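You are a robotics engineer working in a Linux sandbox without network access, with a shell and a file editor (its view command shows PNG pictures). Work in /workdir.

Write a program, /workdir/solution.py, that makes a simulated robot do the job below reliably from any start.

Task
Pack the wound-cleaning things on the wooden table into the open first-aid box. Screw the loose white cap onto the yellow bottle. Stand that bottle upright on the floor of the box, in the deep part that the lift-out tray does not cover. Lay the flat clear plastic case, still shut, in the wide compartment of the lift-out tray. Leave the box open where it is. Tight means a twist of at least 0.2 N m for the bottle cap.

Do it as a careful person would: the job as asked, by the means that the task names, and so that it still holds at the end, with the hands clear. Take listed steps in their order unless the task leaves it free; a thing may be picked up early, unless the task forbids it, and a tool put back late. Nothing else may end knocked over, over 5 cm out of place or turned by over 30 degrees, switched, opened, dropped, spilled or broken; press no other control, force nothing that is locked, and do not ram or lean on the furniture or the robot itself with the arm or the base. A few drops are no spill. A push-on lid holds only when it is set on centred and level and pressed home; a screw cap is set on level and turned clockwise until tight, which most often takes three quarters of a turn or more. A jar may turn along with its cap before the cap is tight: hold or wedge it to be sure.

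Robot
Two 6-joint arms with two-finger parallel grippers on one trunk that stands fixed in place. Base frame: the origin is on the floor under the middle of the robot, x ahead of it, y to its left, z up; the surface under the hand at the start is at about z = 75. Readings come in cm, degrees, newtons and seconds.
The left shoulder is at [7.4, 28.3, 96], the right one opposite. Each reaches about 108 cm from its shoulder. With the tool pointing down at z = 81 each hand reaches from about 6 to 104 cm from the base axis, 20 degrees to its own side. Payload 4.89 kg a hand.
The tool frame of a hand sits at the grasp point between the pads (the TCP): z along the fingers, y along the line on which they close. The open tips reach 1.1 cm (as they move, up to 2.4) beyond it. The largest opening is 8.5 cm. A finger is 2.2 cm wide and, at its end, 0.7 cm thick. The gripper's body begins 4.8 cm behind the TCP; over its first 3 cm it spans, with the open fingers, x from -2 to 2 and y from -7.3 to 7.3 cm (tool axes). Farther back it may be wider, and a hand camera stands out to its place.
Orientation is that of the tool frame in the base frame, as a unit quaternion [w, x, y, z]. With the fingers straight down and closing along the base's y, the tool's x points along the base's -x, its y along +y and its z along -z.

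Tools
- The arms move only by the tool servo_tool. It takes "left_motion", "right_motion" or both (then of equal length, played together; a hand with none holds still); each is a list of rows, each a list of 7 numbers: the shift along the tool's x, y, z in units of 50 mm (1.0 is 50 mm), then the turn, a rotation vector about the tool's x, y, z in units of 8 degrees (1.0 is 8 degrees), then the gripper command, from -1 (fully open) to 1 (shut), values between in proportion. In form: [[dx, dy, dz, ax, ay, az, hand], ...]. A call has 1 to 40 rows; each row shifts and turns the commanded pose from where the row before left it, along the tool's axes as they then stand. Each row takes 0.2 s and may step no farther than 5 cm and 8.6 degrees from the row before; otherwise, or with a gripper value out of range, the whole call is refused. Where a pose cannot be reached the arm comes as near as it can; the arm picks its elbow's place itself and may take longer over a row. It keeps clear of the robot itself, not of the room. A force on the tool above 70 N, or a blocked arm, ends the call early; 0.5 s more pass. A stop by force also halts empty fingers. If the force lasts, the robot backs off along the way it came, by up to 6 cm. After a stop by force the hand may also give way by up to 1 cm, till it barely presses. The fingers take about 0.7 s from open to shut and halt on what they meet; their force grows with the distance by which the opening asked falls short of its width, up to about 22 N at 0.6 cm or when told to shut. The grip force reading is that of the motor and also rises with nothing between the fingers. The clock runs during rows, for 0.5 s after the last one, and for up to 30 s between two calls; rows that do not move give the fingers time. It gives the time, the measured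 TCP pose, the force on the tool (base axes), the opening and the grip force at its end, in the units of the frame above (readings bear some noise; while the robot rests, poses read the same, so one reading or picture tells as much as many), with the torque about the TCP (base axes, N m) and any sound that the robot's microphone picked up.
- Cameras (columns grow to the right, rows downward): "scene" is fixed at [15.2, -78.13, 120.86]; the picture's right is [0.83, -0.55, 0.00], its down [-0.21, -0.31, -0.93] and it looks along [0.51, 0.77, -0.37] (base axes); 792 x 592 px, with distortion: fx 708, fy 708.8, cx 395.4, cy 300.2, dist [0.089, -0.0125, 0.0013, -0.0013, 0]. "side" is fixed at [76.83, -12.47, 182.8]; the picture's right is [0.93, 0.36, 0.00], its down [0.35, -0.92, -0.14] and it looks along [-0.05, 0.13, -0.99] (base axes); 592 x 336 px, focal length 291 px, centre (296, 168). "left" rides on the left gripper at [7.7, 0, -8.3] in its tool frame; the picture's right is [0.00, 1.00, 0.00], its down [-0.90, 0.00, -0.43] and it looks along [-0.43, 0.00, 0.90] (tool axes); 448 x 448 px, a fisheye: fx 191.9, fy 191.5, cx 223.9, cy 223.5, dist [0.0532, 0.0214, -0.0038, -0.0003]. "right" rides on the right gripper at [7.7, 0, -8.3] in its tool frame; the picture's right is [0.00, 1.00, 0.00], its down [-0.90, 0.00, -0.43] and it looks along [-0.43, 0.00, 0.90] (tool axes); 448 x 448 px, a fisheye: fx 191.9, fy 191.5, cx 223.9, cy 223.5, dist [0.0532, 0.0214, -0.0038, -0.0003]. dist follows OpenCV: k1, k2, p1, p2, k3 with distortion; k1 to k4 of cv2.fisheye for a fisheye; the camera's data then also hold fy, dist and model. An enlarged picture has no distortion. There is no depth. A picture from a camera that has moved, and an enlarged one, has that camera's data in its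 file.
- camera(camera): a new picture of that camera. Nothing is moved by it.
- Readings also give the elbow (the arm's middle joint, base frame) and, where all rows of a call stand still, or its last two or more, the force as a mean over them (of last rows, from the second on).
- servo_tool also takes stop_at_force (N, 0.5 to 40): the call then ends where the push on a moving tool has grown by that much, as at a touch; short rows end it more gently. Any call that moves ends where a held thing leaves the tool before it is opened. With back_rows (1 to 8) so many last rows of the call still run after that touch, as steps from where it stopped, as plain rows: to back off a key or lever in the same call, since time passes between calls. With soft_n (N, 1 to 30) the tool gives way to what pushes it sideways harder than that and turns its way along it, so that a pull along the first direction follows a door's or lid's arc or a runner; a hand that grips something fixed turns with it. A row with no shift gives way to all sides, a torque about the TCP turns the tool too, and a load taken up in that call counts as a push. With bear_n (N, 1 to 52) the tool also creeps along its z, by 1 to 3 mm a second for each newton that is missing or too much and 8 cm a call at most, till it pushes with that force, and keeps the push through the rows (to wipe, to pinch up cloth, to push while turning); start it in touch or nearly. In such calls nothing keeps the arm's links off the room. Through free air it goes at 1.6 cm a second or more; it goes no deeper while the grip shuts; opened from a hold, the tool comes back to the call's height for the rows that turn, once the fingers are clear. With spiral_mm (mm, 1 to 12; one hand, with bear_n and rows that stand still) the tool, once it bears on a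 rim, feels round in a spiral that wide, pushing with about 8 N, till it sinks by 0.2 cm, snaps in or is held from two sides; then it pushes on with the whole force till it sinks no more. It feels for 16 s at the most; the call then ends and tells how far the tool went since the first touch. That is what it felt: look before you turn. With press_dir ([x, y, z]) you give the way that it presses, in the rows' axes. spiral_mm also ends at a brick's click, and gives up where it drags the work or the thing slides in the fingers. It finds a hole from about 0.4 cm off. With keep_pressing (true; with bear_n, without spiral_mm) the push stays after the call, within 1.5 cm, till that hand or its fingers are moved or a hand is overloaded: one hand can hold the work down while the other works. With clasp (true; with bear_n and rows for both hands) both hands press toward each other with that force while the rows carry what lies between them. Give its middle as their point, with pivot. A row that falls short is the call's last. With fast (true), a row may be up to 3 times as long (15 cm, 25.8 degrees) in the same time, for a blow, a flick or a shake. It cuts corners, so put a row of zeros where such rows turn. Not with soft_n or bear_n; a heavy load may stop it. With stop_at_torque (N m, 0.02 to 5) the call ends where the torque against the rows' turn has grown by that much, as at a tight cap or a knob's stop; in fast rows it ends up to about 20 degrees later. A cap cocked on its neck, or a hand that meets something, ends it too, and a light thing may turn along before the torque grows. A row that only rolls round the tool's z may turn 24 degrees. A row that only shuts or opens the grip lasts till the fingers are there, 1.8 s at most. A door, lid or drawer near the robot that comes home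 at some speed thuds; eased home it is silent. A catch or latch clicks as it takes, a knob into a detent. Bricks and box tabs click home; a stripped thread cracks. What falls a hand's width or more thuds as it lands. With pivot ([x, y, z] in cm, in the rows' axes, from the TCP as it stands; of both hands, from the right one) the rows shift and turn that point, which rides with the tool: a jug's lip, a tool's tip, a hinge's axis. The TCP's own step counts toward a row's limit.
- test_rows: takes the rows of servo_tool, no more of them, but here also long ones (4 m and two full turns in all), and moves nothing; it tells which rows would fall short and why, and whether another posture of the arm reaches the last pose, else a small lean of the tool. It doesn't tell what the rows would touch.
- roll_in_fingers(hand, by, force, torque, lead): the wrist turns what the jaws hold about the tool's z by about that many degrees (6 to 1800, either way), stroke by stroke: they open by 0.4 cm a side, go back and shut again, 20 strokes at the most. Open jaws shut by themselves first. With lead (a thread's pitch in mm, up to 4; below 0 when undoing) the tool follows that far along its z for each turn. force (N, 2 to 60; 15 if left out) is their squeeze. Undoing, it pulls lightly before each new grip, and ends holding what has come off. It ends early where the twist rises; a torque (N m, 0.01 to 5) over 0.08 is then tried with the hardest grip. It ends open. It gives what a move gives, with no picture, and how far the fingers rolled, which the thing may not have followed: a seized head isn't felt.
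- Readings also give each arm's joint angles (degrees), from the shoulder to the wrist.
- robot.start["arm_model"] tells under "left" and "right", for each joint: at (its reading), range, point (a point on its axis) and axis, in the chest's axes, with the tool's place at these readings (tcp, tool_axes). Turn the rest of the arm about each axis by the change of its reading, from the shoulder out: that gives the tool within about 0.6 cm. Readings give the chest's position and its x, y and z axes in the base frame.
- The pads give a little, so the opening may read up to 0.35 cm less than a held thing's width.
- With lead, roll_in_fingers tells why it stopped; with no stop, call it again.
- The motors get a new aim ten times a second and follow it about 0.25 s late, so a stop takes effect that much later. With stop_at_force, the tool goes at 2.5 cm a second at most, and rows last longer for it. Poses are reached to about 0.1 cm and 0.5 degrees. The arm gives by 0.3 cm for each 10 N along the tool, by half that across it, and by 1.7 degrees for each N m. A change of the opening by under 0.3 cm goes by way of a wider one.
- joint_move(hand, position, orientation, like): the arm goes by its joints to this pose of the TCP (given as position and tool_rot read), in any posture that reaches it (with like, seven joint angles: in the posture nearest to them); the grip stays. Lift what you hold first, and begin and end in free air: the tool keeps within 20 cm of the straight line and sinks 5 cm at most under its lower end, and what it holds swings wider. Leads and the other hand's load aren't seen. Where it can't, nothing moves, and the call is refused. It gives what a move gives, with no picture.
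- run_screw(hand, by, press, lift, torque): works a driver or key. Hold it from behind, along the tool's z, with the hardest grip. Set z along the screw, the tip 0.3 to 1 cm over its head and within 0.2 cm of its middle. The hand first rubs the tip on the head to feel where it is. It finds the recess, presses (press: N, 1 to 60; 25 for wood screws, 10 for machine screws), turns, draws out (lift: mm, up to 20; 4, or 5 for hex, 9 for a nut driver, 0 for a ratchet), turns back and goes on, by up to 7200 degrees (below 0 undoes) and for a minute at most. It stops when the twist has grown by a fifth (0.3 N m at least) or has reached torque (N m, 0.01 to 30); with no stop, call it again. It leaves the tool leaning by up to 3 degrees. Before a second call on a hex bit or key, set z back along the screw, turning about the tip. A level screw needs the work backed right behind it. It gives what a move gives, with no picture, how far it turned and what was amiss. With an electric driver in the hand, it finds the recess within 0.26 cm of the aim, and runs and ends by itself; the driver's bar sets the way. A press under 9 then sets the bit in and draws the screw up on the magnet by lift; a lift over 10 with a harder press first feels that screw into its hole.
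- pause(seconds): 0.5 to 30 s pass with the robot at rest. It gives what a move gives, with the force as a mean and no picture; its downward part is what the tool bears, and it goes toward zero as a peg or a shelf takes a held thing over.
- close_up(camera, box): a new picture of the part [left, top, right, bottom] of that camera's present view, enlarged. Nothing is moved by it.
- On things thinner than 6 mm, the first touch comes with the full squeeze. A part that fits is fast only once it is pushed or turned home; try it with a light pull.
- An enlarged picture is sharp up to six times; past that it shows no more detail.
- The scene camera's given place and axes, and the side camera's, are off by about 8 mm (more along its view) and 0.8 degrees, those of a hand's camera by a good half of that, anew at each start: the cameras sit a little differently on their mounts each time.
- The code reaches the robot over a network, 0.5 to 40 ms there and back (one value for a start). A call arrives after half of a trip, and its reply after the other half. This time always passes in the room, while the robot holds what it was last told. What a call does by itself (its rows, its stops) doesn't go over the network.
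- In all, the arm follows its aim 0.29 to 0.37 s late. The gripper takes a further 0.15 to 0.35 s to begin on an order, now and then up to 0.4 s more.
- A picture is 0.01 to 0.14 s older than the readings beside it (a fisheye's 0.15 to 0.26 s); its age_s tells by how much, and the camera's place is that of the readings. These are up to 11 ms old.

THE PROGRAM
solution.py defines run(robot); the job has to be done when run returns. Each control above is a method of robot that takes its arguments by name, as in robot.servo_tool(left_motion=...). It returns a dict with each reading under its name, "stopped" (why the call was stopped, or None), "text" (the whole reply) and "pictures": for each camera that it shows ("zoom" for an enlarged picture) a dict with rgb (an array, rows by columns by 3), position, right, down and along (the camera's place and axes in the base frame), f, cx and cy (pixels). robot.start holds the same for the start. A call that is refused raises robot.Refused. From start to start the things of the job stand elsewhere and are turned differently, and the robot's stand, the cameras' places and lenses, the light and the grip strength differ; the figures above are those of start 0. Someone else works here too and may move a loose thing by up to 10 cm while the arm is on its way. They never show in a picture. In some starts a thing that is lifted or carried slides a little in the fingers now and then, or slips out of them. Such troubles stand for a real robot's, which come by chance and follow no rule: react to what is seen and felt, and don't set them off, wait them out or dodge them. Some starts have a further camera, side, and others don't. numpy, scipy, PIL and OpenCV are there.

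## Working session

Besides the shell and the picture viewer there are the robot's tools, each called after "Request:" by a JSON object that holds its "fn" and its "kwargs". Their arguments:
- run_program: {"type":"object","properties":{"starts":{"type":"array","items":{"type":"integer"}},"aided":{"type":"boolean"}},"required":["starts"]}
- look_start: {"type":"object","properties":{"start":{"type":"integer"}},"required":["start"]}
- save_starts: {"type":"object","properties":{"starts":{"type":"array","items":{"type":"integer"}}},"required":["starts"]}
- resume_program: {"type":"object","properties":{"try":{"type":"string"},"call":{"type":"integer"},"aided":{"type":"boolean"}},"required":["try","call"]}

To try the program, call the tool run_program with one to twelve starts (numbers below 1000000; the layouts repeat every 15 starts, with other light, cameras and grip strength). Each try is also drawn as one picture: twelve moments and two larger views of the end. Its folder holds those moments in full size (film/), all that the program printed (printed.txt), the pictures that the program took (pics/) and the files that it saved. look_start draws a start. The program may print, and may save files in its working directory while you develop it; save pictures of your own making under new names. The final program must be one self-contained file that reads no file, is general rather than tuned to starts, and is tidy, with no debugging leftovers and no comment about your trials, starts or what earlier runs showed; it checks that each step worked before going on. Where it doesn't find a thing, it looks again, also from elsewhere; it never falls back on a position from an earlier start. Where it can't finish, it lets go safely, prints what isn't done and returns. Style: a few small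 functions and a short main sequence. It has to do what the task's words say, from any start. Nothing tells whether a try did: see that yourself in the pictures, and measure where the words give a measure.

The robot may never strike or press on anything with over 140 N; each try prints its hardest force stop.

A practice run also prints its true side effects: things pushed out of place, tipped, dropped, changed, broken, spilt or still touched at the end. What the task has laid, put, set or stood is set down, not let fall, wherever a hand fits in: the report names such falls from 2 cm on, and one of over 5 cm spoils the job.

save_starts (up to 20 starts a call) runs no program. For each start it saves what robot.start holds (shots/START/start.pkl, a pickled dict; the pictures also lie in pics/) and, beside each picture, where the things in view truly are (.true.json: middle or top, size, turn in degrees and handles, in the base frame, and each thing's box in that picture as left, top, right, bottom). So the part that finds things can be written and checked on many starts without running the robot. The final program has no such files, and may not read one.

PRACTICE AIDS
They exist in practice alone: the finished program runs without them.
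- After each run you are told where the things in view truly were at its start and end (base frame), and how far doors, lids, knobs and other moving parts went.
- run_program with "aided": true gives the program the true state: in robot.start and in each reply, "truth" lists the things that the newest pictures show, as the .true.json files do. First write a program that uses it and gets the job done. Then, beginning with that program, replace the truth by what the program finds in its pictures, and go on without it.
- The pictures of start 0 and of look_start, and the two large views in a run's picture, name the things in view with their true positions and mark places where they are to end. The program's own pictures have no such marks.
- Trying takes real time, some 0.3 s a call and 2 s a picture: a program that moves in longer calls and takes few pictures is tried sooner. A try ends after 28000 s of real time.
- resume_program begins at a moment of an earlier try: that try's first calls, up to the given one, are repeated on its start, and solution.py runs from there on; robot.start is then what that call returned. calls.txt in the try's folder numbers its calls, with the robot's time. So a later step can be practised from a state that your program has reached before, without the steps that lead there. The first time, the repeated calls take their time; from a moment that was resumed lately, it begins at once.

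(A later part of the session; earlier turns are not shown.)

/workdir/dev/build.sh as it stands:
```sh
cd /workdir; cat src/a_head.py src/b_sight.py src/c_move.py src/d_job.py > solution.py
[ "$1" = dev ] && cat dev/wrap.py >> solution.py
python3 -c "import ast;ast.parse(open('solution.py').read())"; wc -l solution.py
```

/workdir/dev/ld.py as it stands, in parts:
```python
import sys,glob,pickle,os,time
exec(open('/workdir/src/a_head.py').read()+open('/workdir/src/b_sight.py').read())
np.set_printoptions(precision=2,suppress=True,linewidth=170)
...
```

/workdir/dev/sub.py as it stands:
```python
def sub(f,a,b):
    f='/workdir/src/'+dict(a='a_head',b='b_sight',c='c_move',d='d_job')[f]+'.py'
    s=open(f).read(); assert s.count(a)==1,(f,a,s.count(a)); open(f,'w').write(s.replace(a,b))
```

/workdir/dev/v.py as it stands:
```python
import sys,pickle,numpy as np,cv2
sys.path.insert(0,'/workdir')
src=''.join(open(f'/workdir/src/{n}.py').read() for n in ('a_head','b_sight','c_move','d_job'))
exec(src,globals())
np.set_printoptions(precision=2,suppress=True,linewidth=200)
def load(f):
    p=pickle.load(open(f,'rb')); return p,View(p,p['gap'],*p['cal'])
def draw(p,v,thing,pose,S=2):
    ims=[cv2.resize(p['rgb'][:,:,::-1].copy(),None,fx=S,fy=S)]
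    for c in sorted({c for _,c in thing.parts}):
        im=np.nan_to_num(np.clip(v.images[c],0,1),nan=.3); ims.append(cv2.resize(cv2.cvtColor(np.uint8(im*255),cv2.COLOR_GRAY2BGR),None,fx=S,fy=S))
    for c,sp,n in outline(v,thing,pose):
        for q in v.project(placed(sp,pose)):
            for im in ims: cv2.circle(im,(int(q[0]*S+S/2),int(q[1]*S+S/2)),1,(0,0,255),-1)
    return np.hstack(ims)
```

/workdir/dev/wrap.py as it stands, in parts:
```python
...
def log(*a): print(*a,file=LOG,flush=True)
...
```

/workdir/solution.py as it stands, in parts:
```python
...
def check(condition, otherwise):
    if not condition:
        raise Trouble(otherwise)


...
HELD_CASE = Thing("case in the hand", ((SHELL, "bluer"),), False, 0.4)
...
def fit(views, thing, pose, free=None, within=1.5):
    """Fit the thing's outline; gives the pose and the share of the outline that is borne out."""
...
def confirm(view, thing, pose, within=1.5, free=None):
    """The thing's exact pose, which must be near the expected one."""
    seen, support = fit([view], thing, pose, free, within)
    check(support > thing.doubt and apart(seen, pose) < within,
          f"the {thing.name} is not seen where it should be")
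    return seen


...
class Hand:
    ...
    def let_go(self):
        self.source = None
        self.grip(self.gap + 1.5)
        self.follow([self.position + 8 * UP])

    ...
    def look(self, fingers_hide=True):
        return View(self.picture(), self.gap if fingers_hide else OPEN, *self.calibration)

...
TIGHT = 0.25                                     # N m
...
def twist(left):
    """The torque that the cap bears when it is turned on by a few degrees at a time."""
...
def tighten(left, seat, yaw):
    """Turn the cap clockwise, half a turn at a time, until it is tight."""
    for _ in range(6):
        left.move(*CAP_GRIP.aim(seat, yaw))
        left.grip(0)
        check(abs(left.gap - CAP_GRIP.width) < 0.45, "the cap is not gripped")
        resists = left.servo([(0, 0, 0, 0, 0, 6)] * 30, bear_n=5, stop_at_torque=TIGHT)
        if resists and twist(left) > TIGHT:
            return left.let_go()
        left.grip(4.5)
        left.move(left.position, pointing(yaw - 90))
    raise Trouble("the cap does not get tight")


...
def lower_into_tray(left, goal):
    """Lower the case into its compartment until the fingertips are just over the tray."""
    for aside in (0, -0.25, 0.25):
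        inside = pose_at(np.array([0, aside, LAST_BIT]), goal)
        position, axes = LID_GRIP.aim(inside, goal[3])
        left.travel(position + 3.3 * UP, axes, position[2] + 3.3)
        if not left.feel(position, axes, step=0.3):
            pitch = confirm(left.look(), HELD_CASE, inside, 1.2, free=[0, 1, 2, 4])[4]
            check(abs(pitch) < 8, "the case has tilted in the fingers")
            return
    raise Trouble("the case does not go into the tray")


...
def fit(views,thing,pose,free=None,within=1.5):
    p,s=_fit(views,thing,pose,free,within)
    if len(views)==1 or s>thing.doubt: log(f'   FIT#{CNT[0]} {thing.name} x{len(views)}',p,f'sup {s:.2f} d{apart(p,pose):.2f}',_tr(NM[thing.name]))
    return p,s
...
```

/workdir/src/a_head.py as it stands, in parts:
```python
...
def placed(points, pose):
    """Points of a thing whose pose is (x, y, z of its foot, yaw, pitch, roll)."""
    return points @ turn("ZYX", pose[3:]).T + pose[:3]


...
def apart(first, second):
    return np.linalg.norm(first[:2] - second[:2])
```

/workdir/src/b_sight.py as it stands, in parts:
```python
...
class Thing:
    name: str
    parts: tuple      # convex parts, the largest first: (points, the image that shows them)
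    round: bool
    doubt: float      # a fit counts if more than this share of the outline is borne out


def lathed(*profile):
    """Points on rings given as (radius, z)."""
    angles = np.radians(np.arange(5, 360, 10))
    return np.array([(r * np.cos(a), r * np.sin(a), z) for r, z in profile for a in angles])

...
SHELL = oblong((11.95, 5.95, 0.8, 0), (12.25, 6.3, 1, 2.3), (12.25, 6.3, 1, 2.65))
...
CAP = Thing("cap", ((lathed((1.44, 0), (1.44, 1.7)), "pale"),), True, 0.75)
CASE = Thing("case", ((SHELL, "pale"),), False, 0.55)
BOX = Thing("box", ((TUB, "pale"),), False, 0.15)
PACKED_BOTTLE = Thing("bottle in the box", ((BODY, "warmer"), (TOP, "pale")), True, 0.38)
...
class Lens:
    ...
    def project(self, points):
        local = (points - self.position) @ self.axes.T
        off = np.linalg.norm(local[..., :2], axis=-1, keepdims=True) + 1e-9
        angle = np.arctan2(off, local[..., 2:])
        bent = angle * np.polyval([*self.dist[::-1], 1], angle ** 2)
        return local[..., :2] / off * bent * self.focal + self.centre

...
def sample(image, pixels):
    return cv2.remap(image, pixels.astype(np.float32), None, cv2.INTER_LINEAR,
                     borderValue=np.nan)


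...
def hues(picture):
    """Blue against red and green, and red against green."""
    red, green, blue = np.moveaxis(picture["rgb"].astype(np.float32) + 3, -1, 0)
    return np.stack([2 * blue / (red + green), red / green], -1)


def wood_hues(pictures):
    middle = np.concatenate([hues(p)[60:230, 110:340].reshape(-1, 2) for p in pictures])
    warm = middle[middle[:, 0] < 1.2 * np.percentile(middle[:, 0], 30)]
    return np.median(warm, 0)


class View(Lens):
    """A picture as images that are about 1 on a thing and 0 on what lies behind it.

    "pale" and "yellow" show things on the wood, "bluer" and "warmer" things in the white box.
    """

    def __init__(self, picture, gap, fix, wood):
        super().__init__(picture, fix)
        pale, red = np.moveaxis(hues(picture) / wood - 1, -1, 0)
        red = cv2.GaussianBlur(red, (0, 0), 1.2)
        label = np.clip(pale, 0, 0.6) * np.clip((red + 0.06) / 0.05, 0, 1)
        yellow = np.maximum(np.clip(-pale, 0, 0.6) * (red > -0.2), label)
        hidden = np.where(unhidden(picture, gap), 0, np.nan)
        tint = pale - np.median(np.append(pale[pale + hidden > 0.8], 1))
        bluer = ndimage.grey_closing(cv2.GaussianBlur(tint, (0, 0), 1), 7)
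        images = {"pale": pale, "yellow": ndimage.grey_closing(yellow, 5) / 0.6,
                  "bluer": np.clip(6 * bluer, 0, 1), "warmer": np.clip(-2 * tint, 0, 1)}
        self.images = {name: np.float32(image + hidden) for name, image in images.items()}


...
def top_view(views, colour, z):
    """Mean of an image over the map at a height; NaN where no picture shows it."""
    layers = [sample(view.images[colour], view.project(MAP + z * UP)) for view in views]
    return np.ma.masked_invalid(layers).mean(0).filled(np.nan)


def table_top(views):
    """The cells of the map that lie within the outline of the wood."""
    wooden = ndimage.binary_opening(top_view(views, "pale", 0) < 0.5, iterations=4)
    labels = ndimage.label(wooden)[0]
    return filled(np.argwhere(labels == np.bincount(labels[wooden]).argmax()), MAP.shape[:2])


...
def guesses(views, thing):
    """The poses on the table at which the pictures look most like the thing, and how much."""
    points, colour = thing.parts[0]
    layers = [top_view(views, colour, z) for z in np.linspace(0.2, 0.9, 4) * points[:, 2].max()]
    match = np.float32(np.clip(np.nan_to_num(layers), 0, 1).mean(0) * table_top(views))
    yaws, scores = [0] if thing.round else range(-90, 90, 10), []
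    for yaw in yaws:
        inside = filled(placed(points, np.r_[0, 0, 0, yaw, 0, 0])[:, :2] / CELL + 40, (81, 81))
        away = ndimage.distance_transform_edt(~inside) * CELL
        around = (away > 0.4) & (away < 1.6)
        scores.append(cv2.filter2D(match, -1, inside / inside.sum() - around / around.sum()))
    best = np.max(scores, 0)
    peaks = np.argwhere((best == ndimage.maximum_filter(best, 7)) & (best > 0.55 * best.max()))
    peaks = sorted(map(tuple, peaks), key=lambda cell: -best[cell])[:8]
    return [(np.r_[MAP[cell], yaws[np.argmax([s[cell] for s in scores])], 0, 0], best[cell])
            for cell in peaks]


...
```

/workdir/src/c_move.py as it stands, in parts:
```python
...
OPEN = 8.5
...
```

```bash
cd /workdir && python3 - <<'EOF'
exec(open('/workdir/dev/sub.py').read())
sub('d','''            pitch = confirm(left.look(), HELD_CASE, inside, 1.2, free=[0, 1, 2, 4])[4]
            check(abs(pitch) < 8, "the case has tilted in the fingers")
''','''            case, support = fit([left.look()], HELD_CASE, inside, free=[0, 1, 2, 4], within=1.2)
            check(support > HELD_CASE.doubt and abs(case[4]) < 8, "the case is not held level")
''')
sub('d','''        if resists and twist(left) > TIGHT:
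            return left.let_go()
''','''        if resists and (torque := twist(left)) > TIGHT:
            print(f"The cap is tight at {torque:.2f} N m.")
            return left.let_go()
''')
EOF
sh dev/build.sh; awk 'length>100' solution.py; python3 --version; python3 -m pyflakes solution.py 2>&1 | head; sed -n '/taking and carrying/,$p' solution.py
```

```text
703 solution.py
Python 3.13.15
python3.13: No module named pyflakes
# ---------------------------------------------------------------- taking and carrying

@dataclass(frozen=True)
class Grip:
    height: float     # of the spot aimed at, over the thing's foot
    depth: float      # how far beyond the TCP that spot lies
    lean: float
    opening: float
    width: float
    clear: float      # how far back along the tool the fingers are clear of the thing

    def aim(self, pose, yaw, back=0):
        axes = pointing(yaw, self.lean)
        return pose[:3] + self.height * UP - (self.depth + back) * axes[:, 2], axes


BODY_GRIP = Grip(5.6, 0, 0, OPEN, 4.2, 5.7)
SIDE_GRIP = Grip(4.4, 0.8, -77, OPEN, 4.2, 4.5)
CAP_GRIP = Grip(2.9, 0, 0, 5.5, 2.9, 2)
TOP_GRIP = Grip(8.75, 1.6, 22, 5.5, 2.9, 2.6)
CASE_GRIP = Grip(2.5, 0, 0, OPEN, 6.55, 2.5)
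LID_GRIP = Grip(1.75, 1.74, 12, OPEN, 6.55, 2)    # shallow: the fingers don't fit in the tray


def take(hand, thing, pose, grip, yaw=0):
    """Come up to a thing in stages, looking at each, and grip it; gives its pose."""
    def aim(back):
        return grip.aim(pose, yaw if thing.round else pose[3], back)

    pose[3] = (pose[3] + 90) % 180 - 90
    hand.grip(grip.opening)
    hand.travel(*aim(grip.clear + 6))
    for back in (grip.clear, 0):
        pose = confirm(hand.look(), thing, pose)
        check(not hand.feel(*aim(back)), f"something is in the way to the {thing.name}")
    pose = confirm(hand.look(), thing, pose, within=0.5)
    check(apart(hand.position, aim(0)[0]) < 0.8, f"the {thing.name} is out of reach")
    hand.grip(0)
    check(abs(hand.gap - grip.width) < 0.45, f"the {thing.name} is not gripped")
    return pose


def find(views, thing):
    pose = locate(views, thing)
    check(pose is not None, f"the {thing.name} is not found")
    return pose


def crowding(views, thing, pose):
    """A cost for each cell of the map that grows near the table's edge and near other things."""
    bulk = placed(1.2 * np.vstack([points for points, _ in thing.parts]), pose)
    for view in views:
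        for image in view.images.values():
            image[filled(view.project(bulk)[:, ::-1], image.shape)] *= 0
    taken = np.fmax(top_view(views, "pale", 1), top_view(views, "yellow", 1)) > 0.65
    room = ndimage.distance_transform_edt(table_top(views) & ~taken) * CELL
    return 1 + 3 * np.maximum(8 - room, 0) ** 2


def route(cost, start, goal):
    """The cheapest way over the map."""
    spots, width = MAP.reshape(-1, 3), MAP.shape[1]
    inner = np.arange(cost.size).reshape(cost.shape)[1:-1, 1:-1].ravel()
    here = np.tile(inner, 4)
    there = here + np.repeat([1, width - 1, width, width + 1], len(inner))
    lengths = np.linalg.norm(spots[here] - spots[there], axis=1)
    graph = sparse.csr_matrix((lengths * (cost.flat[here] + cost.flat[there]), (here, there)),
                              shape=(cost.size, cost.size))
    first, last = [np.argmin(np.linalg.norm(spots - end[:3], axis=1)) for end in (start, goal)]
    onward, way = dijkstra(graph, False, last, True)[1], [first]
    while way[-1] != last:
        way.append(onward[way[-1]])
        check(way[-1] >= 0, "there is no way over the table")
    return np.vstack([ndimage.gaussian_filter1d(spots[way], 3, axis=0, mode="nearest")[4:-4], goal])


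def bring(hand, views, thing, grip, wanted, lift):
    """Carry a thing low over the table, round the clutter, to a roomy spot near the wanted pose."""
    pose = find(views, thing)
    cost = crowding(views, thing, pose)
    goal = MAP.reshape(-1, 3)[np.argmin(cost + np.linalg.norm(MAP - wanted[:3], axis=-1))]
    if apart(pose, goal) < 2 and (thing.round or abs((pose[3] - wanted[3] + 90) % 180 - 90) < 15):
        return pose
    way = route(cost, take(hand, thing, pose, grip), goal)
    hand.lift(lift)
    limits = {"stop_at_force": 3} if thing.round else {}    # a bottle that drags would tip
    hand.follow(way + (grip.height + lift) * UP, pointing(wanted[3]), **limits)
    check(hand.lower(TABLE + grip.height), f"the {thing.name} does not come to rest on the table")
    hand.let_go()
    check(apart(hand.position, goal) < 1.5, f"the {thing.name} was set down on the way")
    return np.r_[goal, wanted[3:]]


# ---------------------------------------------------------------- the job

WORK_SPOT = np.array([42, 2, TABLE, 0, 0, 0])    # both hands reach it, the right one from the side
SIDE_YAW = -68
CAP_YAWS = (60, 120, 10)                         # from these the wrist can roll half a turn
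TIGHT = 0.25                                     # N m
BOTTLE_PLACE = np.array([-1.15, -5.7, 0.3])      # in the box's axes
CASE_PLACE = np.array([0.1, 7.32, 6.75])
LAST_BIT = 1.75                                  # of the case's way, where the fingers can't follow


def take_cap(left, cap):
    """Grip the cap by its round sides, clear of its tab; gives the yaw of that grip."""
    for yaw in CAP_YAWS:
        cap = take(left, CAP, cap, CAP_GRIP, yaw)
        if left.gap < CAP_GRIP.width:
            return yaw
        left.let_go()
    raise Trouble("the cap is not gripped by its round sides")


def set_cap_on(left, seat, yaw):
    """Carry the cap to the bottle and set it level on the neck, feeling for the fit if need be."""
    position, axes = CAP_GRIP.aim(seat, yaw, 0.3)
    left.lift(3.3)
    share = min(10 / apart(left.position, position), 1)
    left.move(left.position + (1 - share) * (position - left.position) * (1, 1, 0))
    left.travel(position + 2.2 * UP, axes, position[2] + 2.8)
    left.feel(position - 1.2 * UP, step=0.2)
    if left.position[2] > position[2] + 0.4:
        left.servo([STILL, STILL], bear_n=8, spiral_mm=4)
    check(-0.5 < left.position[2] - position[2] < 0.9, "the cap does not go onto the neck")
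    left.source = None
    left.grip(4.5)


def twist(left):
    """The torque that the cap bears when it is turned on by a few degrees at a time."""
    for _ in range(4):
        left.servo([(0, 0, 0, 0, 0, 2)] * 2 + [STILL] * 4)
        if left.reading("torque")[2] > TIGHT + 0.07:
            break
    return left.reading("torque")[2]


def tighten(left, seat, yaw):
    """Turn the cap clockwise, half a turn at a time, until it is tight."""
    for _ in range(6):
        left.move(*CAP_GRIP.aim(seat, yaw))
        left.grip(0)
        check(abs(left.gap - CAP_GRIP.width) < 0.45, "the cap is not gripped")
        resists = left.servo([(0, 0, 0, 0, 0, 6)] * 30, bear_n=5, stop_at_torque=TIGHT)
        if resists and (torque := twist(left)) > TIGHT:
            print(f"The cap is tight at {torque:.2f} N m.")
            return left.let_go()
        left.grip(4.5)
        left.move(left.position, pointing(yaw - 90))
    raise Trouble("the cap does not get tight")


def cap_bottle(left, right, views):
    """The right hand holds the bottle on the table while the left one screws the cap on."""
    cap = locate(views, CAP)
    thing = CAPPED if cap is None else BOTTLE
    bottle = bring(left, views, thing, BODY_GRIP, WORK_SPOT, 1)
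    left.withdraw()
    take(right, thing, bottle, SIDE_GRIP, SIDE_YAW)
    seat = pose_at(SCREWED_HOME * UP, confirm(right.look(fingers_hide=False), thing, bottle))
    if thing is CAPPED:
        yaw = CAP_YAWS[0]
        left.grip(4.5)
        left.travel(*CAP_GRIP.aim(seat, yaw))
    else:
        yaw = take_cap(left, cap)
        set_cap_on(left, seat, yaw)
    tighten(left, seat, yaw)
    view = right.look(fingers_hide=False)
    seat = pose_at(SCREWED_HOME * UP, confirm(view, CAPPED, bottle))
    cap, support = fit([view], CAP, seat, free=[2], within=0.6)
    check(support > 0.35 and cap[2] < seat[2] + 0.15, "the cap is not screwed home")


def look_into(left, box):
    axes = pointing(0, 30)
    left.travel(placed(np.array([-10.7, 2.4, 27]), box) - axes @ CAMERA, axes)
    return confirm(left.look(), BOX, box)


def pack_bottle(left, right, views):
    box = find(views, BOX)
    bottle = bring(left, views, CAPPED, BODY_GRIP, pose_at(np.array([-16, -4, 0]), box), 1)
    goal = pose_at(BOTTLE_PLACE, look_into(left, box))
    take(left, CAPPED, bottle, TOP_GRIP, -10)
    left.lift(12)
    position, axes = TOP_GRIP.aim(goal, -10)
    left.move(position + 11.7 * UP, axes)
    check(left.lower(position[2]), "the bottle does not come to rest on the floor of the box")
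    left.let_go()
    confirm(left.look(), PACKED_BOTTLE, goal)


def lower_into_tray(left, goal):
    """Lower the case into its compartment until the fingertips are just over the tray."""
    for aside in (0, -0.25, 0.25):
        inside = pose_at(np.array([0, aside, LAST_BIT]), goal)
        position, axes = LID_GRIP.aim(inside, goal[3])
        left.travel(position + 3.3 * UP, axes, position[2] + 3.3)
        if not left.feel(position, axes, step=0.3):
            case, support = fit([left.look()], HELD_CASE, inside, free=[0, 1, 2, 4], within=1.2)
            check(support > HELD_CASE.doubt and abs(case[4]) < 8, "the case is not held level")
            return
    raise Trouble("the case does not go into the tray")


def pack_case(left, right, views):
    box = find(views, BOX)
    case = bring(right, views, CASE, CASE_GRIP, pose_at(np.array([-21, -1, 0]), box), 3.2)
    right.withdraw()
    goal = pose_at(CASE_PLACE, look_into(left, box))
    take(left, CASE, case, LID_GRIP)
    left.lift(11.8)
    lower_into_tray(left, goal)
    left.let_go()
    confirm(left.look(), PACKED_CASE, goal, 1.2, free=[0, 1])


STEPS = (("screwing the cap onto the bottle", cap_bottle),
         ("standing the bottle in the box", pack_bottle),
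         ("laying the case in the tray", pack_case))
LOOKOUT_SHIFTS = ((0, 0, 0), (-6, 6, 0), (4, -8, 2), (-8, -4, 4), (0, 10, 4))


def attempt(step, left, right):
    """Do a step, each time from new views of the table, and leave the hands clear."""
    for shift in 2 * LOOKOUT_SHIFTS:
        try:
            step(left, right, left.look_around(shift) + right.look_around(shift))
            return
        except Trouble as trouble:
            print(f"Beginning the step again: {trouble}.")
        finally:
            left.withdraw()
            right.withdraw()
    raise Trouble("too many tries")


def run(robot):
    readings = dict(robot.start)
    left = Hand(robot, "left", readings, home=(52, 42, 104), lookout=(62, 10, 104))
    right = Hand(robot, "right", readings, home=(55, -40, 104), lookout=(63, -22, 104))
    undone = [name for name, _ in STEPS]
    try:
        right.withdraw()
        for name, step in STEPS:
            attempt(step, left, right)
            undone.remove(name)
        print("The job is done.")
    except Trouble as trouble:
        print(f"Stopped ({trouble}). Not done: {'; '.join(undone)}.")
```

```bash
cd /workdir && python3 - <<'EOF'
import glob,re,numpy as np,collections
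true=collections.defaultdict(list); false=collections.defaultdict(list)
for lg in sorted(glob.glob('runs/01[3-7]_start*/log.txt')):
    for l in open(lg):
        m=re.search(r'FIT#(\d+) (.*) x10 \[(.*?)\] sup (\S+) \S+ \w+\[(\S+), (\S+)\]',l)
        if not m: continue
        q=np.array(m[3].split(),float); e=np.hypot(q[0]-float(m[5]),q[1]-float(m[6]))
        (true if e<1.2 else false)[m[2]].append((float(m[4]),lg[5:-8],m[1],q[:2].round(0).tolist()))
for k in true: print(k,len(true[k]),'true lowest',[t[:3] for t in sorted(true[k])[:3]],'\n    false',len(false[k]),sorted(false[k])[::-1][:5])
EOF
```

```text
cap 35 true lowest [(0.84, '014_start22', '10'), (0.85, '015_start25', '43'), (0.86, '017_start40', '10')] 
    false 0 []
bottle 35 true lowest [(0.62, '014_start21', '10'), (0.64, '017_start36', '10'), (0.66, '015_start21', '10')] 
    false 0 []
box 92 true lowest [(0.4, '016_start29', '78'), (0.47, '017_start32', '65'), (0.57, '016_start29', '44')] 
    false 91 [(0.52, '015_start28', '101', [94.0, 13.0]), (0.49, '016_start28', '49', [94.0, 13.0]), (0.49, '015_start28', '44', [94.0, 13.0]), (0.48, '017_start33', '49', [94.0, 13.0]), (0.48, '015_start28', '62', [94.0, 13.0])]
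capped bottle 43 true lowest [(0.5, '015_start27', '70'), (0.54, '015_start27', '57'), (0.55, '015_start27', '83')] 
    false 0 []
case 48 true lowest [(0.64, '017_start41', '61'), (0.74, '017_start32', '65'), (0.79, '015_start28', '101')] 
    false 8 [(0.76, '016_start28', '49', [91.0, -47.0]), (0.76, '015_start28', '62', [91.0, -47.0]), (0.76, '015_start28', '101', [91.0, -47.0]), (0.74, '014_start18', '49', [91.0, -47.0]), (0.72, '015_start25', '79', [91.0, -42.0])]
```

```bash
cd /workdir && cat > dev/surv.py <<'EOF'
exec(open('/workdir/dev/v.py').read())
import glob,re
def surveys(pat,kind):
    "(dir, last picture number) of the surveys in which this kind was searched"
    out=[]
    for lg in sorted(glob.glob(pat+'/log.txt')):
        out+=sorted({(lg[:-8],int(m)) for m in re.findall(r'FIT#(\d+) '+kind+' x10',open(lg).read())})
    return out
def views_of(d,n):
    ps=[pickle.load(open(glob.glob(f'{d}/{k:03d}_*.pkl')[0],'rb')) for k in range(n-9,n+1)]
    cal={}
    for f in sorted(glob.glob(d+'/*.pkl'))[10:]:
        p=pickle.load(open(f,'rb'))
        if p['cal'] is not None: cal[p['hand']]=p['cal']
        if len(cal)==2: break
    vs=[View(p,OPEN,*cal[p['hand']]) for p in ps]
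    for v,p in zip(vs,ps): v.rgb=p['rgb']
    return vs,ps[-1]['T']
EOF
cat > dev/t12.py <<'EOF'
exec(open('/workdir/dev/surv.py').read())
from multiprocessing import Pool
def one(a):
    vs,T=views_of(*a); res={}
    for th,n in ((CASE,'clear plastic case'),(BOX,'first-aid box')):
        within=max(1.5,th.parts[0][0][:,:2].max()/3); r=[]
        for g,lk in guesses(vs,th):
            q,s=fit(vs,th,g,within=within); r.append((apart(q,np.array(T[n]['centre']))<1.2,s,lk,q))
        res[th.name]=r
    return a,res
if __name__=='__main__':
    R=Pool(4).map(one,surveys('runs/01[3-7]_start*','case')); pickle.dump(R,open('/tmp/R.pkl','wb'))
    for k,doubt in (('case',.55),('box',.15)):
        rows=[]
        for a,res in R:
            t=max([(s*l,s,l) for ok,s,l,q in res[k] if ok] or [(0,0,0)]); f=max([(s*l,s,l,*q[:2]) for ok,s,l,q in res[k] if not ok and s>doubt] or [(0,0,0,0,0)])
            rows.append((t[0]-f[0],a[0][5:],a[1],np.array(t),np.array(f)))
        print(k); [print('  ',*r[1:]) for r in sorted(rows,key=lambda r:r[0])[:10]]
        print('  lowest true',np.min([r[3] for r in rows],0),'highest false',np.max([r[4][:3] for r in rows],0))
EOF
nproc; time OMP_NUM_THREADS=1 OPENBLAS_NUM_THREADS=1 python3 dev/t12.py
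```

```text
2
case
   016_start28 49 [0.58 0.98 0.6 ] [  0.33   0.76   0.44  90.83 -47.34]
   015_start28 101 [0.58 0.79 0.74] [  0.33   0.76   0.43  90.78 -47.29]
   015_start28 62 [0.59 0.99 0.6 ] [  0.34   0.76   0.44  90.82 -47.32]
   017_start41 61 [0.27 0.64 0.43] [0 0 0 0 0]
   014_start22 61 [0.66 0.95 0.7 ] [  0.31   0.72   0.43  85.79 -42.31]
   014_start18 49 [0.69 1.   0.69] [  0.33   0.74   0.44  90.72 -47.27]
   016_start25 49 [0.66 0.97 0.68] [  0.29   0.71   0.41  90.96 -42.31]
   015_start25 79 [0.67 0.98 0.68] [  0.29   0.72   0.4   91.01 -42.33]
   014_start20 61 [0.39 0.86 0.46] [0 0 0 0 0]
   016_start27 79 [0.67 0.95 0.7 ] [  0.26   0.61   0.42  95.99 -47.34]
  lowest true [0.27 0.64 0.43] highest false [0.34 0.76 0.44]
box
   015_start28 62 [0.28 0.61 0.46] [ 0.22  0.48  0.45 94.1  13.13]
   017_start33 49 [0.28 0.61 0.46] [ 0.21  0.48  0.45 94.11 13.04]
   016_start28 49 [0.29 0.62 0.46] [ 0.21  0.49  0.44 94.09 13.15]
   016_start29 78 [0.17 0.4  0.42] [ 0.1   0.26  0.37 95.35 16.86]
   015_start28 101 [0.31 0.66 0.46] [ 0.22  0.52  0.42 94.09 13.18]
   015_start28 75 [0.25 0.6  0.42] [ 0.13  0.3   0.43 94.8  15.65]
   015_start26 49 [0.28 0.63 0.45] [ 0.15  0.39  0.37 90.5  16.04]
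   016_start25 62 [0.29 0.61 0.48] [ 0.15  0.34  0.43 90.38 21.63]
   014_start19 49 [0.27 0.62 0.44] [ 0.13  0.3   0.43 85.45 22.51]
   017_start32 65 [0.22 0.47 0.46] [ 0.07  0.16  0.41 90.37 21.59]
  lowest true [0.17 0.4  0.41] highest false [0.22 0.52 0.5 ]
real	2m12.243s
user	4m11.353s
sys	0m8.480s
```

```bash
cd /workdir && python3 - <<'EOF'
exec(open('/workdir/dev/surv.py').read())
rows=[]
for d,n in (('runs/016_start28',49),('runs/017_start41',61),('runs/014_start20',61)):
    vs,T=views_of(d,n); c=T['clear plastic case']; pose=np.r_[c['centre'][:2],75,c['yaw'],0,0]
    ims=[draw({'rgb':np.uint8(np.clip(v.rgb*1.3,0,255))},v,CASE,pose,1)[:,:448] for v in (vs[5],vs[6])]
    tv=np.nan_to_num(np.clip(top_view(vs,'pale',1),0,1),nan=.3)*(0.5+0.5*table_top(vs))
    tv=cv2.resize(np.uint8(tv[::-1,::-1]*255),(448,305)); tv=np.vstack([tv,np.zeros((143,448),np.uint8)])
    rows.append(np.hstack(ims+[cv2.cvtColor(tv,cv2.COLOR_GRAY2BGR)])[:330])
cv2.imwrite('/tmp/a.png',np.vstack(rows))
EOF
```

```text
(no output)
```

View /tmp/a.png

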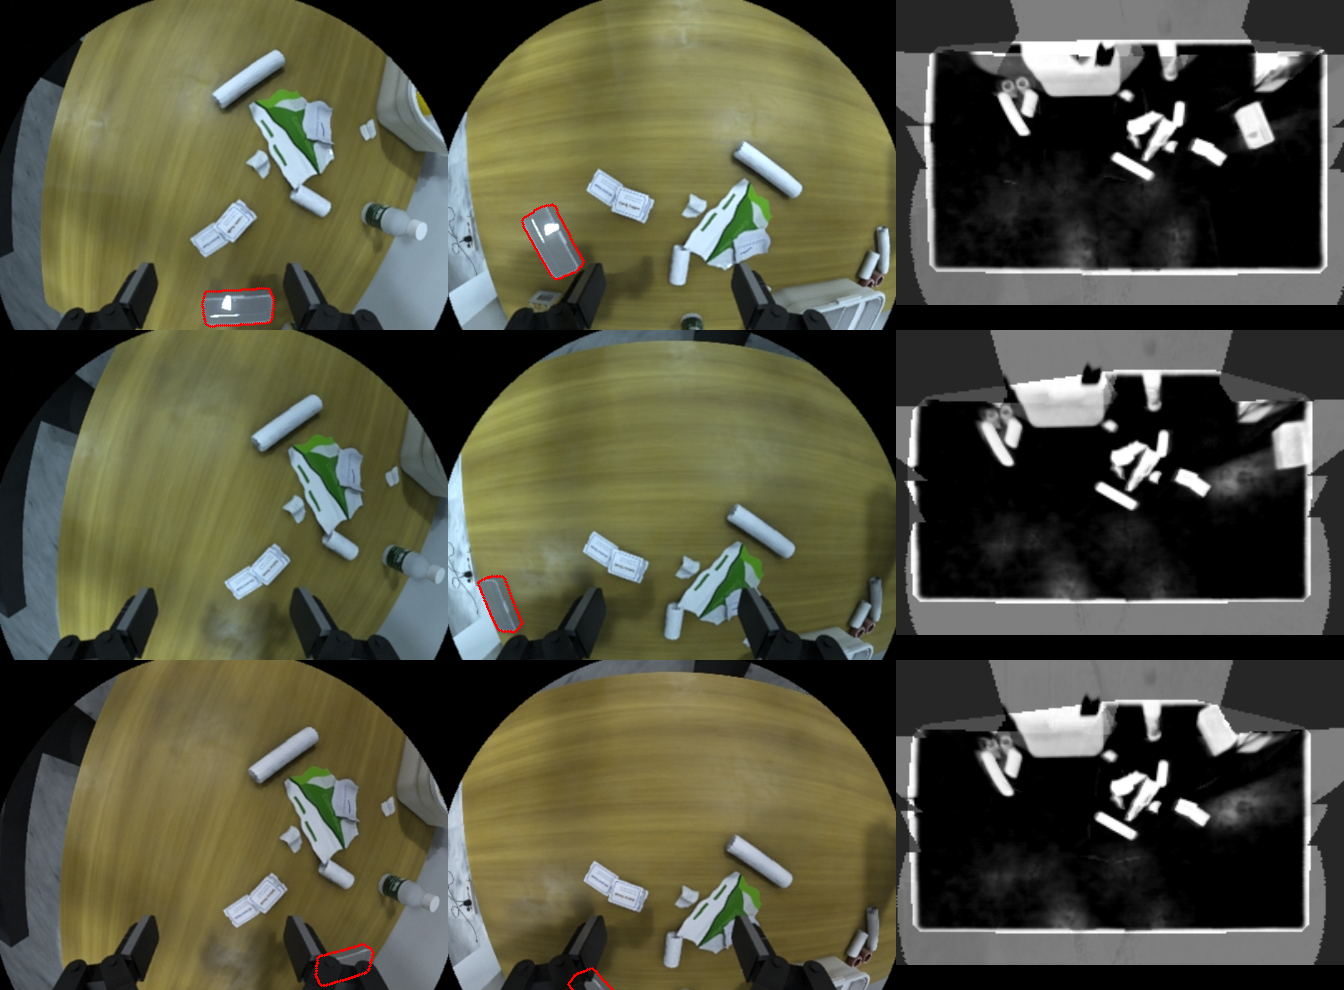

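```bash
cd /workdir && python3 - <<'EOF'
exec(open('/workdir/dev/surv.py').read())
R=pickle.load(open('/tmp/R.pkl','rb'))
crops=[]
for (d,n),res in R[::2]:
    cal={}
    vs,T=views_of(d,n)
    wood=[wood_hues([{'rgb':v.rgb} for v in vs[i:i+5]]) for i in (0,5)]
    for i,v in enumerate(vs):
        h=hues({'rgb':v.rgb})/wood[i//5]-1; v.images['red']=np.float32(h[...,1]+0*v.images['pale'])
    o=[]
    for ok,s,l,q in res['case']:
        if s<.45: continue
        pts=placed(np.array([[x,y,2.3] for x in np.linspace(-5,5,11) for y in np.linspace(-2.3,2.3,6)]),q)[None]
        r=np.concatenate([sample(v.images['red'],v.project(pts)).ravel() for v in vs]); p=np.concatenate([sample(v.images['pale'],v.project(pts)).ravel() for v in vs])
        o.append(f"{'T' if ok else 'f'} {q[:2].round()} s{s:.2f} red{np.nanpercentile(r,[10,50,90])} pale{np.nanpercentile(p,[10,50,90])}")
        if not ok and len(crops)<6:
            v=max(vs,key=lambda v:np.isfinite(sample(v.images['red'],v.project(pts))).sum()); c=v.project(pts)[0].mean(0)
            crops.append(cv2.resize(cv2.getRectSubPix(v.rgb[:,:,::-1].copy(),(100,100),c.tolist()),(300,300),interpolation=cv2.INTER_CUBIC))
    print(d[5:],n,' | '.join(o))
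cv2.imwrite('/tmp/a.png',np.hstack(crops))
EOF
grep -h -A12 "cough syrup carton" shots/0/pics/*.true.json start0/pics/*.true.json 2>/dev/null | tr -d ' \n' | cut -c1-300
```

```text
013_start15 49 T [ 65. -42.] s0.85 red[-0.13 -0.12 -0.11] pale[0.87 0.91 0.95]
014_start17 49 T [ 58. -16.] s0.82 red[-0.13 -0.12 -0.11] pale[0.87 0.9  0.96]
014_start19 49 T [ 76. -29.] s0.87 red[-0.14 -0.13 -0.12] pale[0.92 0.95 1.03] | f [ 89. -42.] s0.45 red[-0.5  -0.39 -0.13] pale[0.76 1.08 1.4 ]
014_start20 49 T [ 82. -28.] s0.95 red[-0.14 -0.13 -0.12] pale[0.91 0.95 1.01]
014_start21 49 T [ 61. -42.] s0.89 red[-0.13 -0.12 -0.11] pale[0.84 0.87 0.9 ]
014_start22 61 T [ 48. -44.] s0.95 red[-0.13 -0.12 -0.11] pale[0.88 0.95 1.02] | f [ 86. -42.] s0.72 red[-0.48 -0.27 -0.06] pale[0.28 0.84 1.28]
015_start21 49 T [ 61. -42.] s0.90 red[-0.13 -0.12 -0.11] pale[0.84 0.87 0.9 ]
015_start23 49 T [ 64. -35.] s0.94 red[-0.13 -0.12 -0.12] pale[0.84 0.88 0.92]
015_start25 79 T [ 55. -25.] s0.98 red[-0.13 -0.12 -0.11] pale[0.83 0.88 0.92] | f [ 91. -42.] s0.72 red[-0.48 -0.24 -0.05] pale[0.18 0.83 1.3 ]
015_start28 62 T [ 73. -43.] s0.99 red[-0.14 -0.13 -0.11] pale[0.86 0.95 0.99] | f [ 91. -47.] s0.76 red[-0.49 -0.28 -0.06] pale[0.27 0.89 1.3 ]
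015_start28 88 T [ 50. -19.] s0.95 red[-0.13 -0.12 -0.11] pale[0.82 0.89 0.94]
016_start25 49 T [ 55. -25.] s0.97 red[-0.13 -0.12 -0.11] pale[0.84 0.88 0.92] | f [ 91. -42.] s0.71 red[-0.46 -0.24 -0.06] pale[0.21 0.83 1.27]
016_start27 49 T [ 69. -47.] s1.00 red[-0.13 -0.12 -0.11] pale[0.88 0.94 1.  ]
016_start27 79 T [78. 11.] s0.95 red[-0.13 -0.12 -0.11] pale[0.89 0.97 1.02] | f [ 96. -47.] s0.61 red[-0.47 -0.17 -0.06] pale[0.25 0.87 1.28]
016_start29 62 T [ 80. -46.] s0.97 red[-0.14 -0.13 -0.12] pale[0.93 0.98 1.03]
017_start30 49 T [ 65. -42.] s0.84 red[-0.13 -0.13 -0.12] pale[0.88 0.91 0.94] | f [ 95. -45.] s0.48 red[-0.42 -0.15 -0.01] pale[-0.    0.81  1.22]
017_start32 49 T [ 58. -16.] s0.86 red[-0.13 -0.12 -0.11] pale[0.86 0.89 0.96]
017_start33 49 T [ 54. -27.] s1.00 red[-0.13 -0.12 -0.11] pale[0.86 0.89 0.92]
017_start35 49 T [ 81. -28.] s0.96 red[-0.14 -0.13 -0.12] pale[0.92 0.97 1.02]
017_start36 61 T [ 53. -45.] s0.99 red[-0.13 -0.12 -0.1 ] pale[0.8  0.88 0.9 ]
017_start36 89 T [74. 12.] s0.90 red[-0.14 -0.13 -0.11] pale[0.87 0.96 1.01] | f [ 96. -43.] s0.51 red[-0.47 -0.13 -0.04] pale[0.15 0.78 1.28]
017_start38 49 T [ 64. -35.] s0.97 red[-0.13 -0.12 -0.11] pale[0.86 0.89 0.95]
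017_start40 62 T [ 55. -25.] s0.95 red[-0.13 -0.12 -0.11] pale[0.87 0.92 0.96]
017_start41 61 f [ 95. -13.] s0.47 red[-0.29 -0.15 -0.08] pale[0.2  0.97 1.  ] | T [ 76. -53.] s0.64 red[-0.13 -0.12 -0.11] pale[0.8  0.88 0.93]
```

View /tmp/a.png

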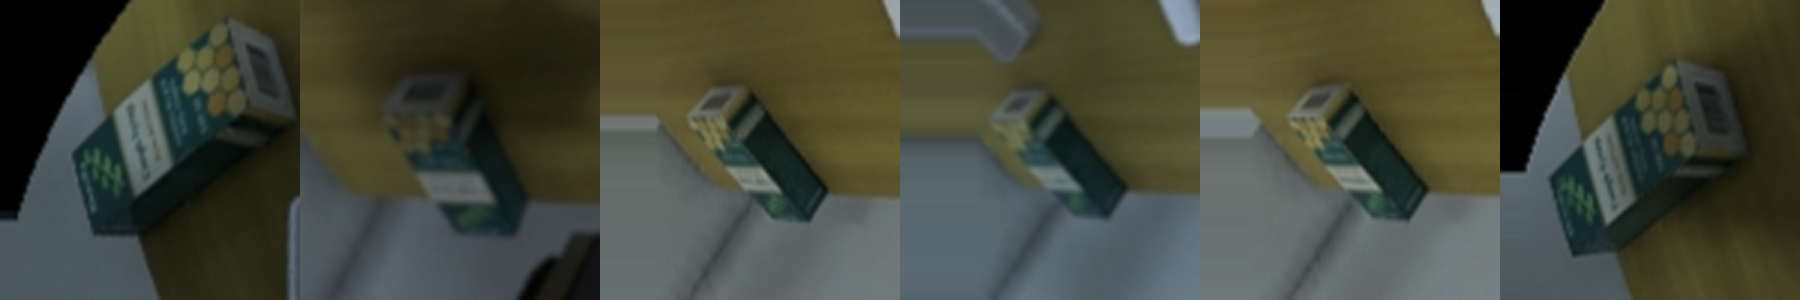

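```bash
cd /workdir && python3 - <<'EOF'
exec(open('/workdir/dev/sub.py').read())
sub('b','''CASE = Thing("case", ((SHELL, "pale"),), False, 0.55)''','''CASE = Thing("case", ((SHELL, "grey"),), False, 0.55)''')
sub('b','''    "pale" and "yellow" show things on the wood, "bluer" and "warmer" things in the white box.
''','''    "pale", "grey" (pale but not green) and "yellow" show things on the wood; "bluer" and "warmer"
    show things in the white box.
''')
sub('b','''        images = {"pale": pale, "yellow": ndimage.grey_closing(yellow, 5) / 0.6,
''','''        images = {"pale": pale, "grey": pale * np.clip((red + 0.3) / 0.08, 0, 1),
                  "yellow": ndimage.grey_closing(yellow, 5) / 0.6,
''')
EOF
python3 - <<'EOF'
exec(open('/workdir/dev/surv.py').read())
R=dict(pickle.load(open('/tmp/R.pkl','rb')))
rows=[]
for a,k in ((('runs/016_start28',49),0),(('runs/016_start29',78),0)):
    vs,T=views_of(*a); c=sorted(R[a]['box'],key=lambda r:-r[1]*r[2])[:2]; print(c)
    for r in c: rows.append(np.hstack([draw({'rgb':np.uint8(np.clip(v.rgb*1.3,0,255))},v,BOX,r[3],1)[80:330,:448] for v in (vs[0],vs[2],vs[4])]))
cv2.imwrite('/tmp/a.png',np.vstack(rows))
EOF
OMP_NUM_THREADS=1 OPENBLAS_NUM_THREADS=1 python3 dev/t12.py | head -12
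```

```text
[(np.True_, np.float64(0.623015873015873), np.float32(0.46150556), array([90.44,  8.69, 75.  ,  1.26,  0.  ,  0.  ])), (np.False_, np.float64(0.4851063829787234), np.float32(0.4415107), array([ 94.09,  13.15,  75.  , -88.61,   0.  ,   0.  ]))]
[(np.True_, np.float64(0.4010989010989011), np.float32(0.4241338), array([95.47,  8.64, 75.  ,  1.35,  0.  ,  0.  ])), (np.False_, np.float64(0.2608695652173913), np.float32(0.3707648), array([95.35, 16.86, 75.  ,  0.61,  0.  ,  0.  ]))]
case
   017_start41 61 [0.27 0.64 0.43] [0 0 0 0 0]
   014_start20 61 [0.39 0.84 0.46] [0 0 0 0 0]
   017_start41 49 [0.48 0.98 0.49] [0 0 0 0 0]
   014_start16 49 [0.49 0.91 0.54] [0 0 0 0 0]
   016_start29 62 [0.49 0.97 0.51] [0 0 0 0 0]
   015_start26 49 [0.5  0.95 0.52] [0 0 0 0 0]
   017_start32 65 [0.5  0.74 0.68] [0 0 0 0 0]
   016_start29 78 [0.51 0.86 0.59] [0 0 0 0 0]
   014_start22 74 [0.51 0.84 0.61] [0 0 0 0 0]
   014_start17 49 [0.51 0.82 0.62] [0 0 0 0 0]
  lowest true [0.27 0.64 0.43] highest false [0 0 0]
```

View /tmp/a.png

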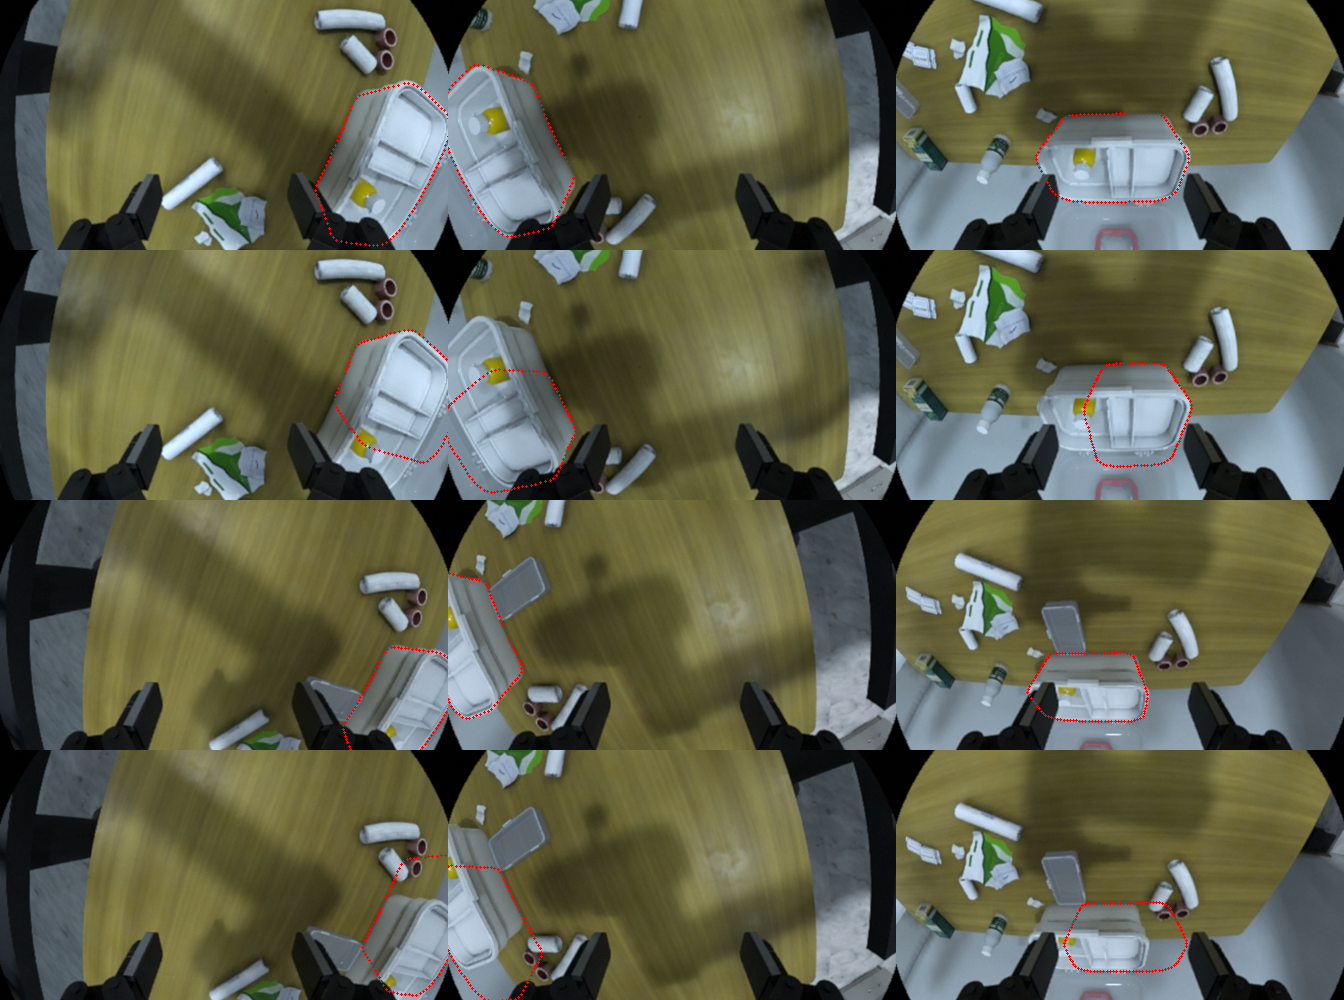

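```bash
cd /workdir && python3 - <<'EOF'
exec(open('/workdir/dev/sub.py').read())
sub('b','''    round: bool
    doubt: float      # a fit counts if more than this share of the outline is borne out
''','''    doubt: float      # a fit counts if more than this share of the outline is borne out
    yaws: int = 0     # how far it may be turned either way; 0 for a round thing

    @property
    def round(self):
        return self.yaws == 0
''')
s=open('/workdir/src/b_sight.py').read()
import re
s=re.sub(r', True, ([\d.]+)\)',r', \1)',s)
s=s.replace('False, 0.15)','0.15, yaws=40)')
s=re.sub(r', False, ([\d.]+)\)',r', \1, yaws=90)',s)
open('/workdir/src/b_sight.py','w').write(s)
sub('b','''yaws, scores = [0] if thing.round else range(-90, 90, 10), []''','''yaws, scores = range(-thing.yaws, thing.yaws + 1, 10), []''')
EOF
grep -n "Thing(" src/b_sight.py;  OMP_NUM_THREADS=1 OPENBLAS_NUM_THREADS=1 python3 dev/t12.py | sed -n '2,3p;12,30p'; sh dev/build.sh; awk 'length>100' solution.py; tail -5 solution.py
```

```text
35:BOTTLE = Thing("bottle", ((BODY, "yellow"), (NECK, "yellow")), 0.33)
36:CAPPED = Thing("capped bottle", ((BODY, "yellow"), (TOP, "pale")), 0.33)
37:CAP = Thing("cap", ((lathed((1.44, 0), (1.44, 1.7)), "pale"),), 0.75)
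38:CASE = Thing("case", ((SHELL, "grey"),), 0.55, yaws=90)
39:BOX = Thing("box", ((TUB, "pale"),), 0.15, yaws=40)
40:PACKED_BOTTLE = Thing("bottle in the box", ((BODY, "warmer"), (TOP, "pale")), 0.38)
41:HELD_CASE = Thing("case in the hand", ((SHELL, "bluer"),), 0.4, yaws=90)
42:PACKED_CASE = Thing("case in the tray", ((LID, "bluer"),), 0.45, yaws=90)
   017_start41 61 [0.27 0.64 0.43] [0 0 0 0 0]
   014_start20 61 [0.39 0.84 0.46] [0 0 0 0 0]
  lowest true [0.27 0.64 0.43] highest false [0 0 0]
box
   016_start29 78 [0.17 0.4  0.42] [ 0.1   0.26  0.37 95.35 16.86]
   015_start26 49 [0.28 0.63 0.45] [  0.17   0.55   0.31  72.22 -57.2 ]
   017_start41 49 [0.31 0.66 0.47] [  0.16   0.56   0.3   72.12 -57.37]
   016_start25 62 [0.29 0.61 0.48] [ 0.15  0.34  0.43 90.38 21.63]
   014_start19 49 [0.27 0.62 0.44] [ 0.13  0.3   0.43 85.45 22.51]
   017_start32 65 [0.22 0.47 0.46] [ 0.07  0.16  0.41 90.37 21.59]
   015_start24 62 [0.28 0.62 0.45] [ 0.12  0.29  0.42 85.28 26.79]
   016_start27 66 [0.27 0.58 0.46] [ 0.11  0.29  0.38 95.43 16.62]
   015_start28 88 [0.27 0.59 0.47] [ 0.12  0.28  0.44 90.4  17.17]
   014_start16 49 [0.29 0.63 0.46] [  0.13   0.34   0.38  92.65 -23.93]
  lowest true [0.17 0.4  0.41] highest false [0.17 0.56 0.5 ]
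709 solution.py
            attempt(step, left, right)
            undone.remove(name)
        print("The job is done.")
    except Trouble as trouble:
        print(f"Stopped ({trouble}). Not done: {'; '.join(undone)}.")
```

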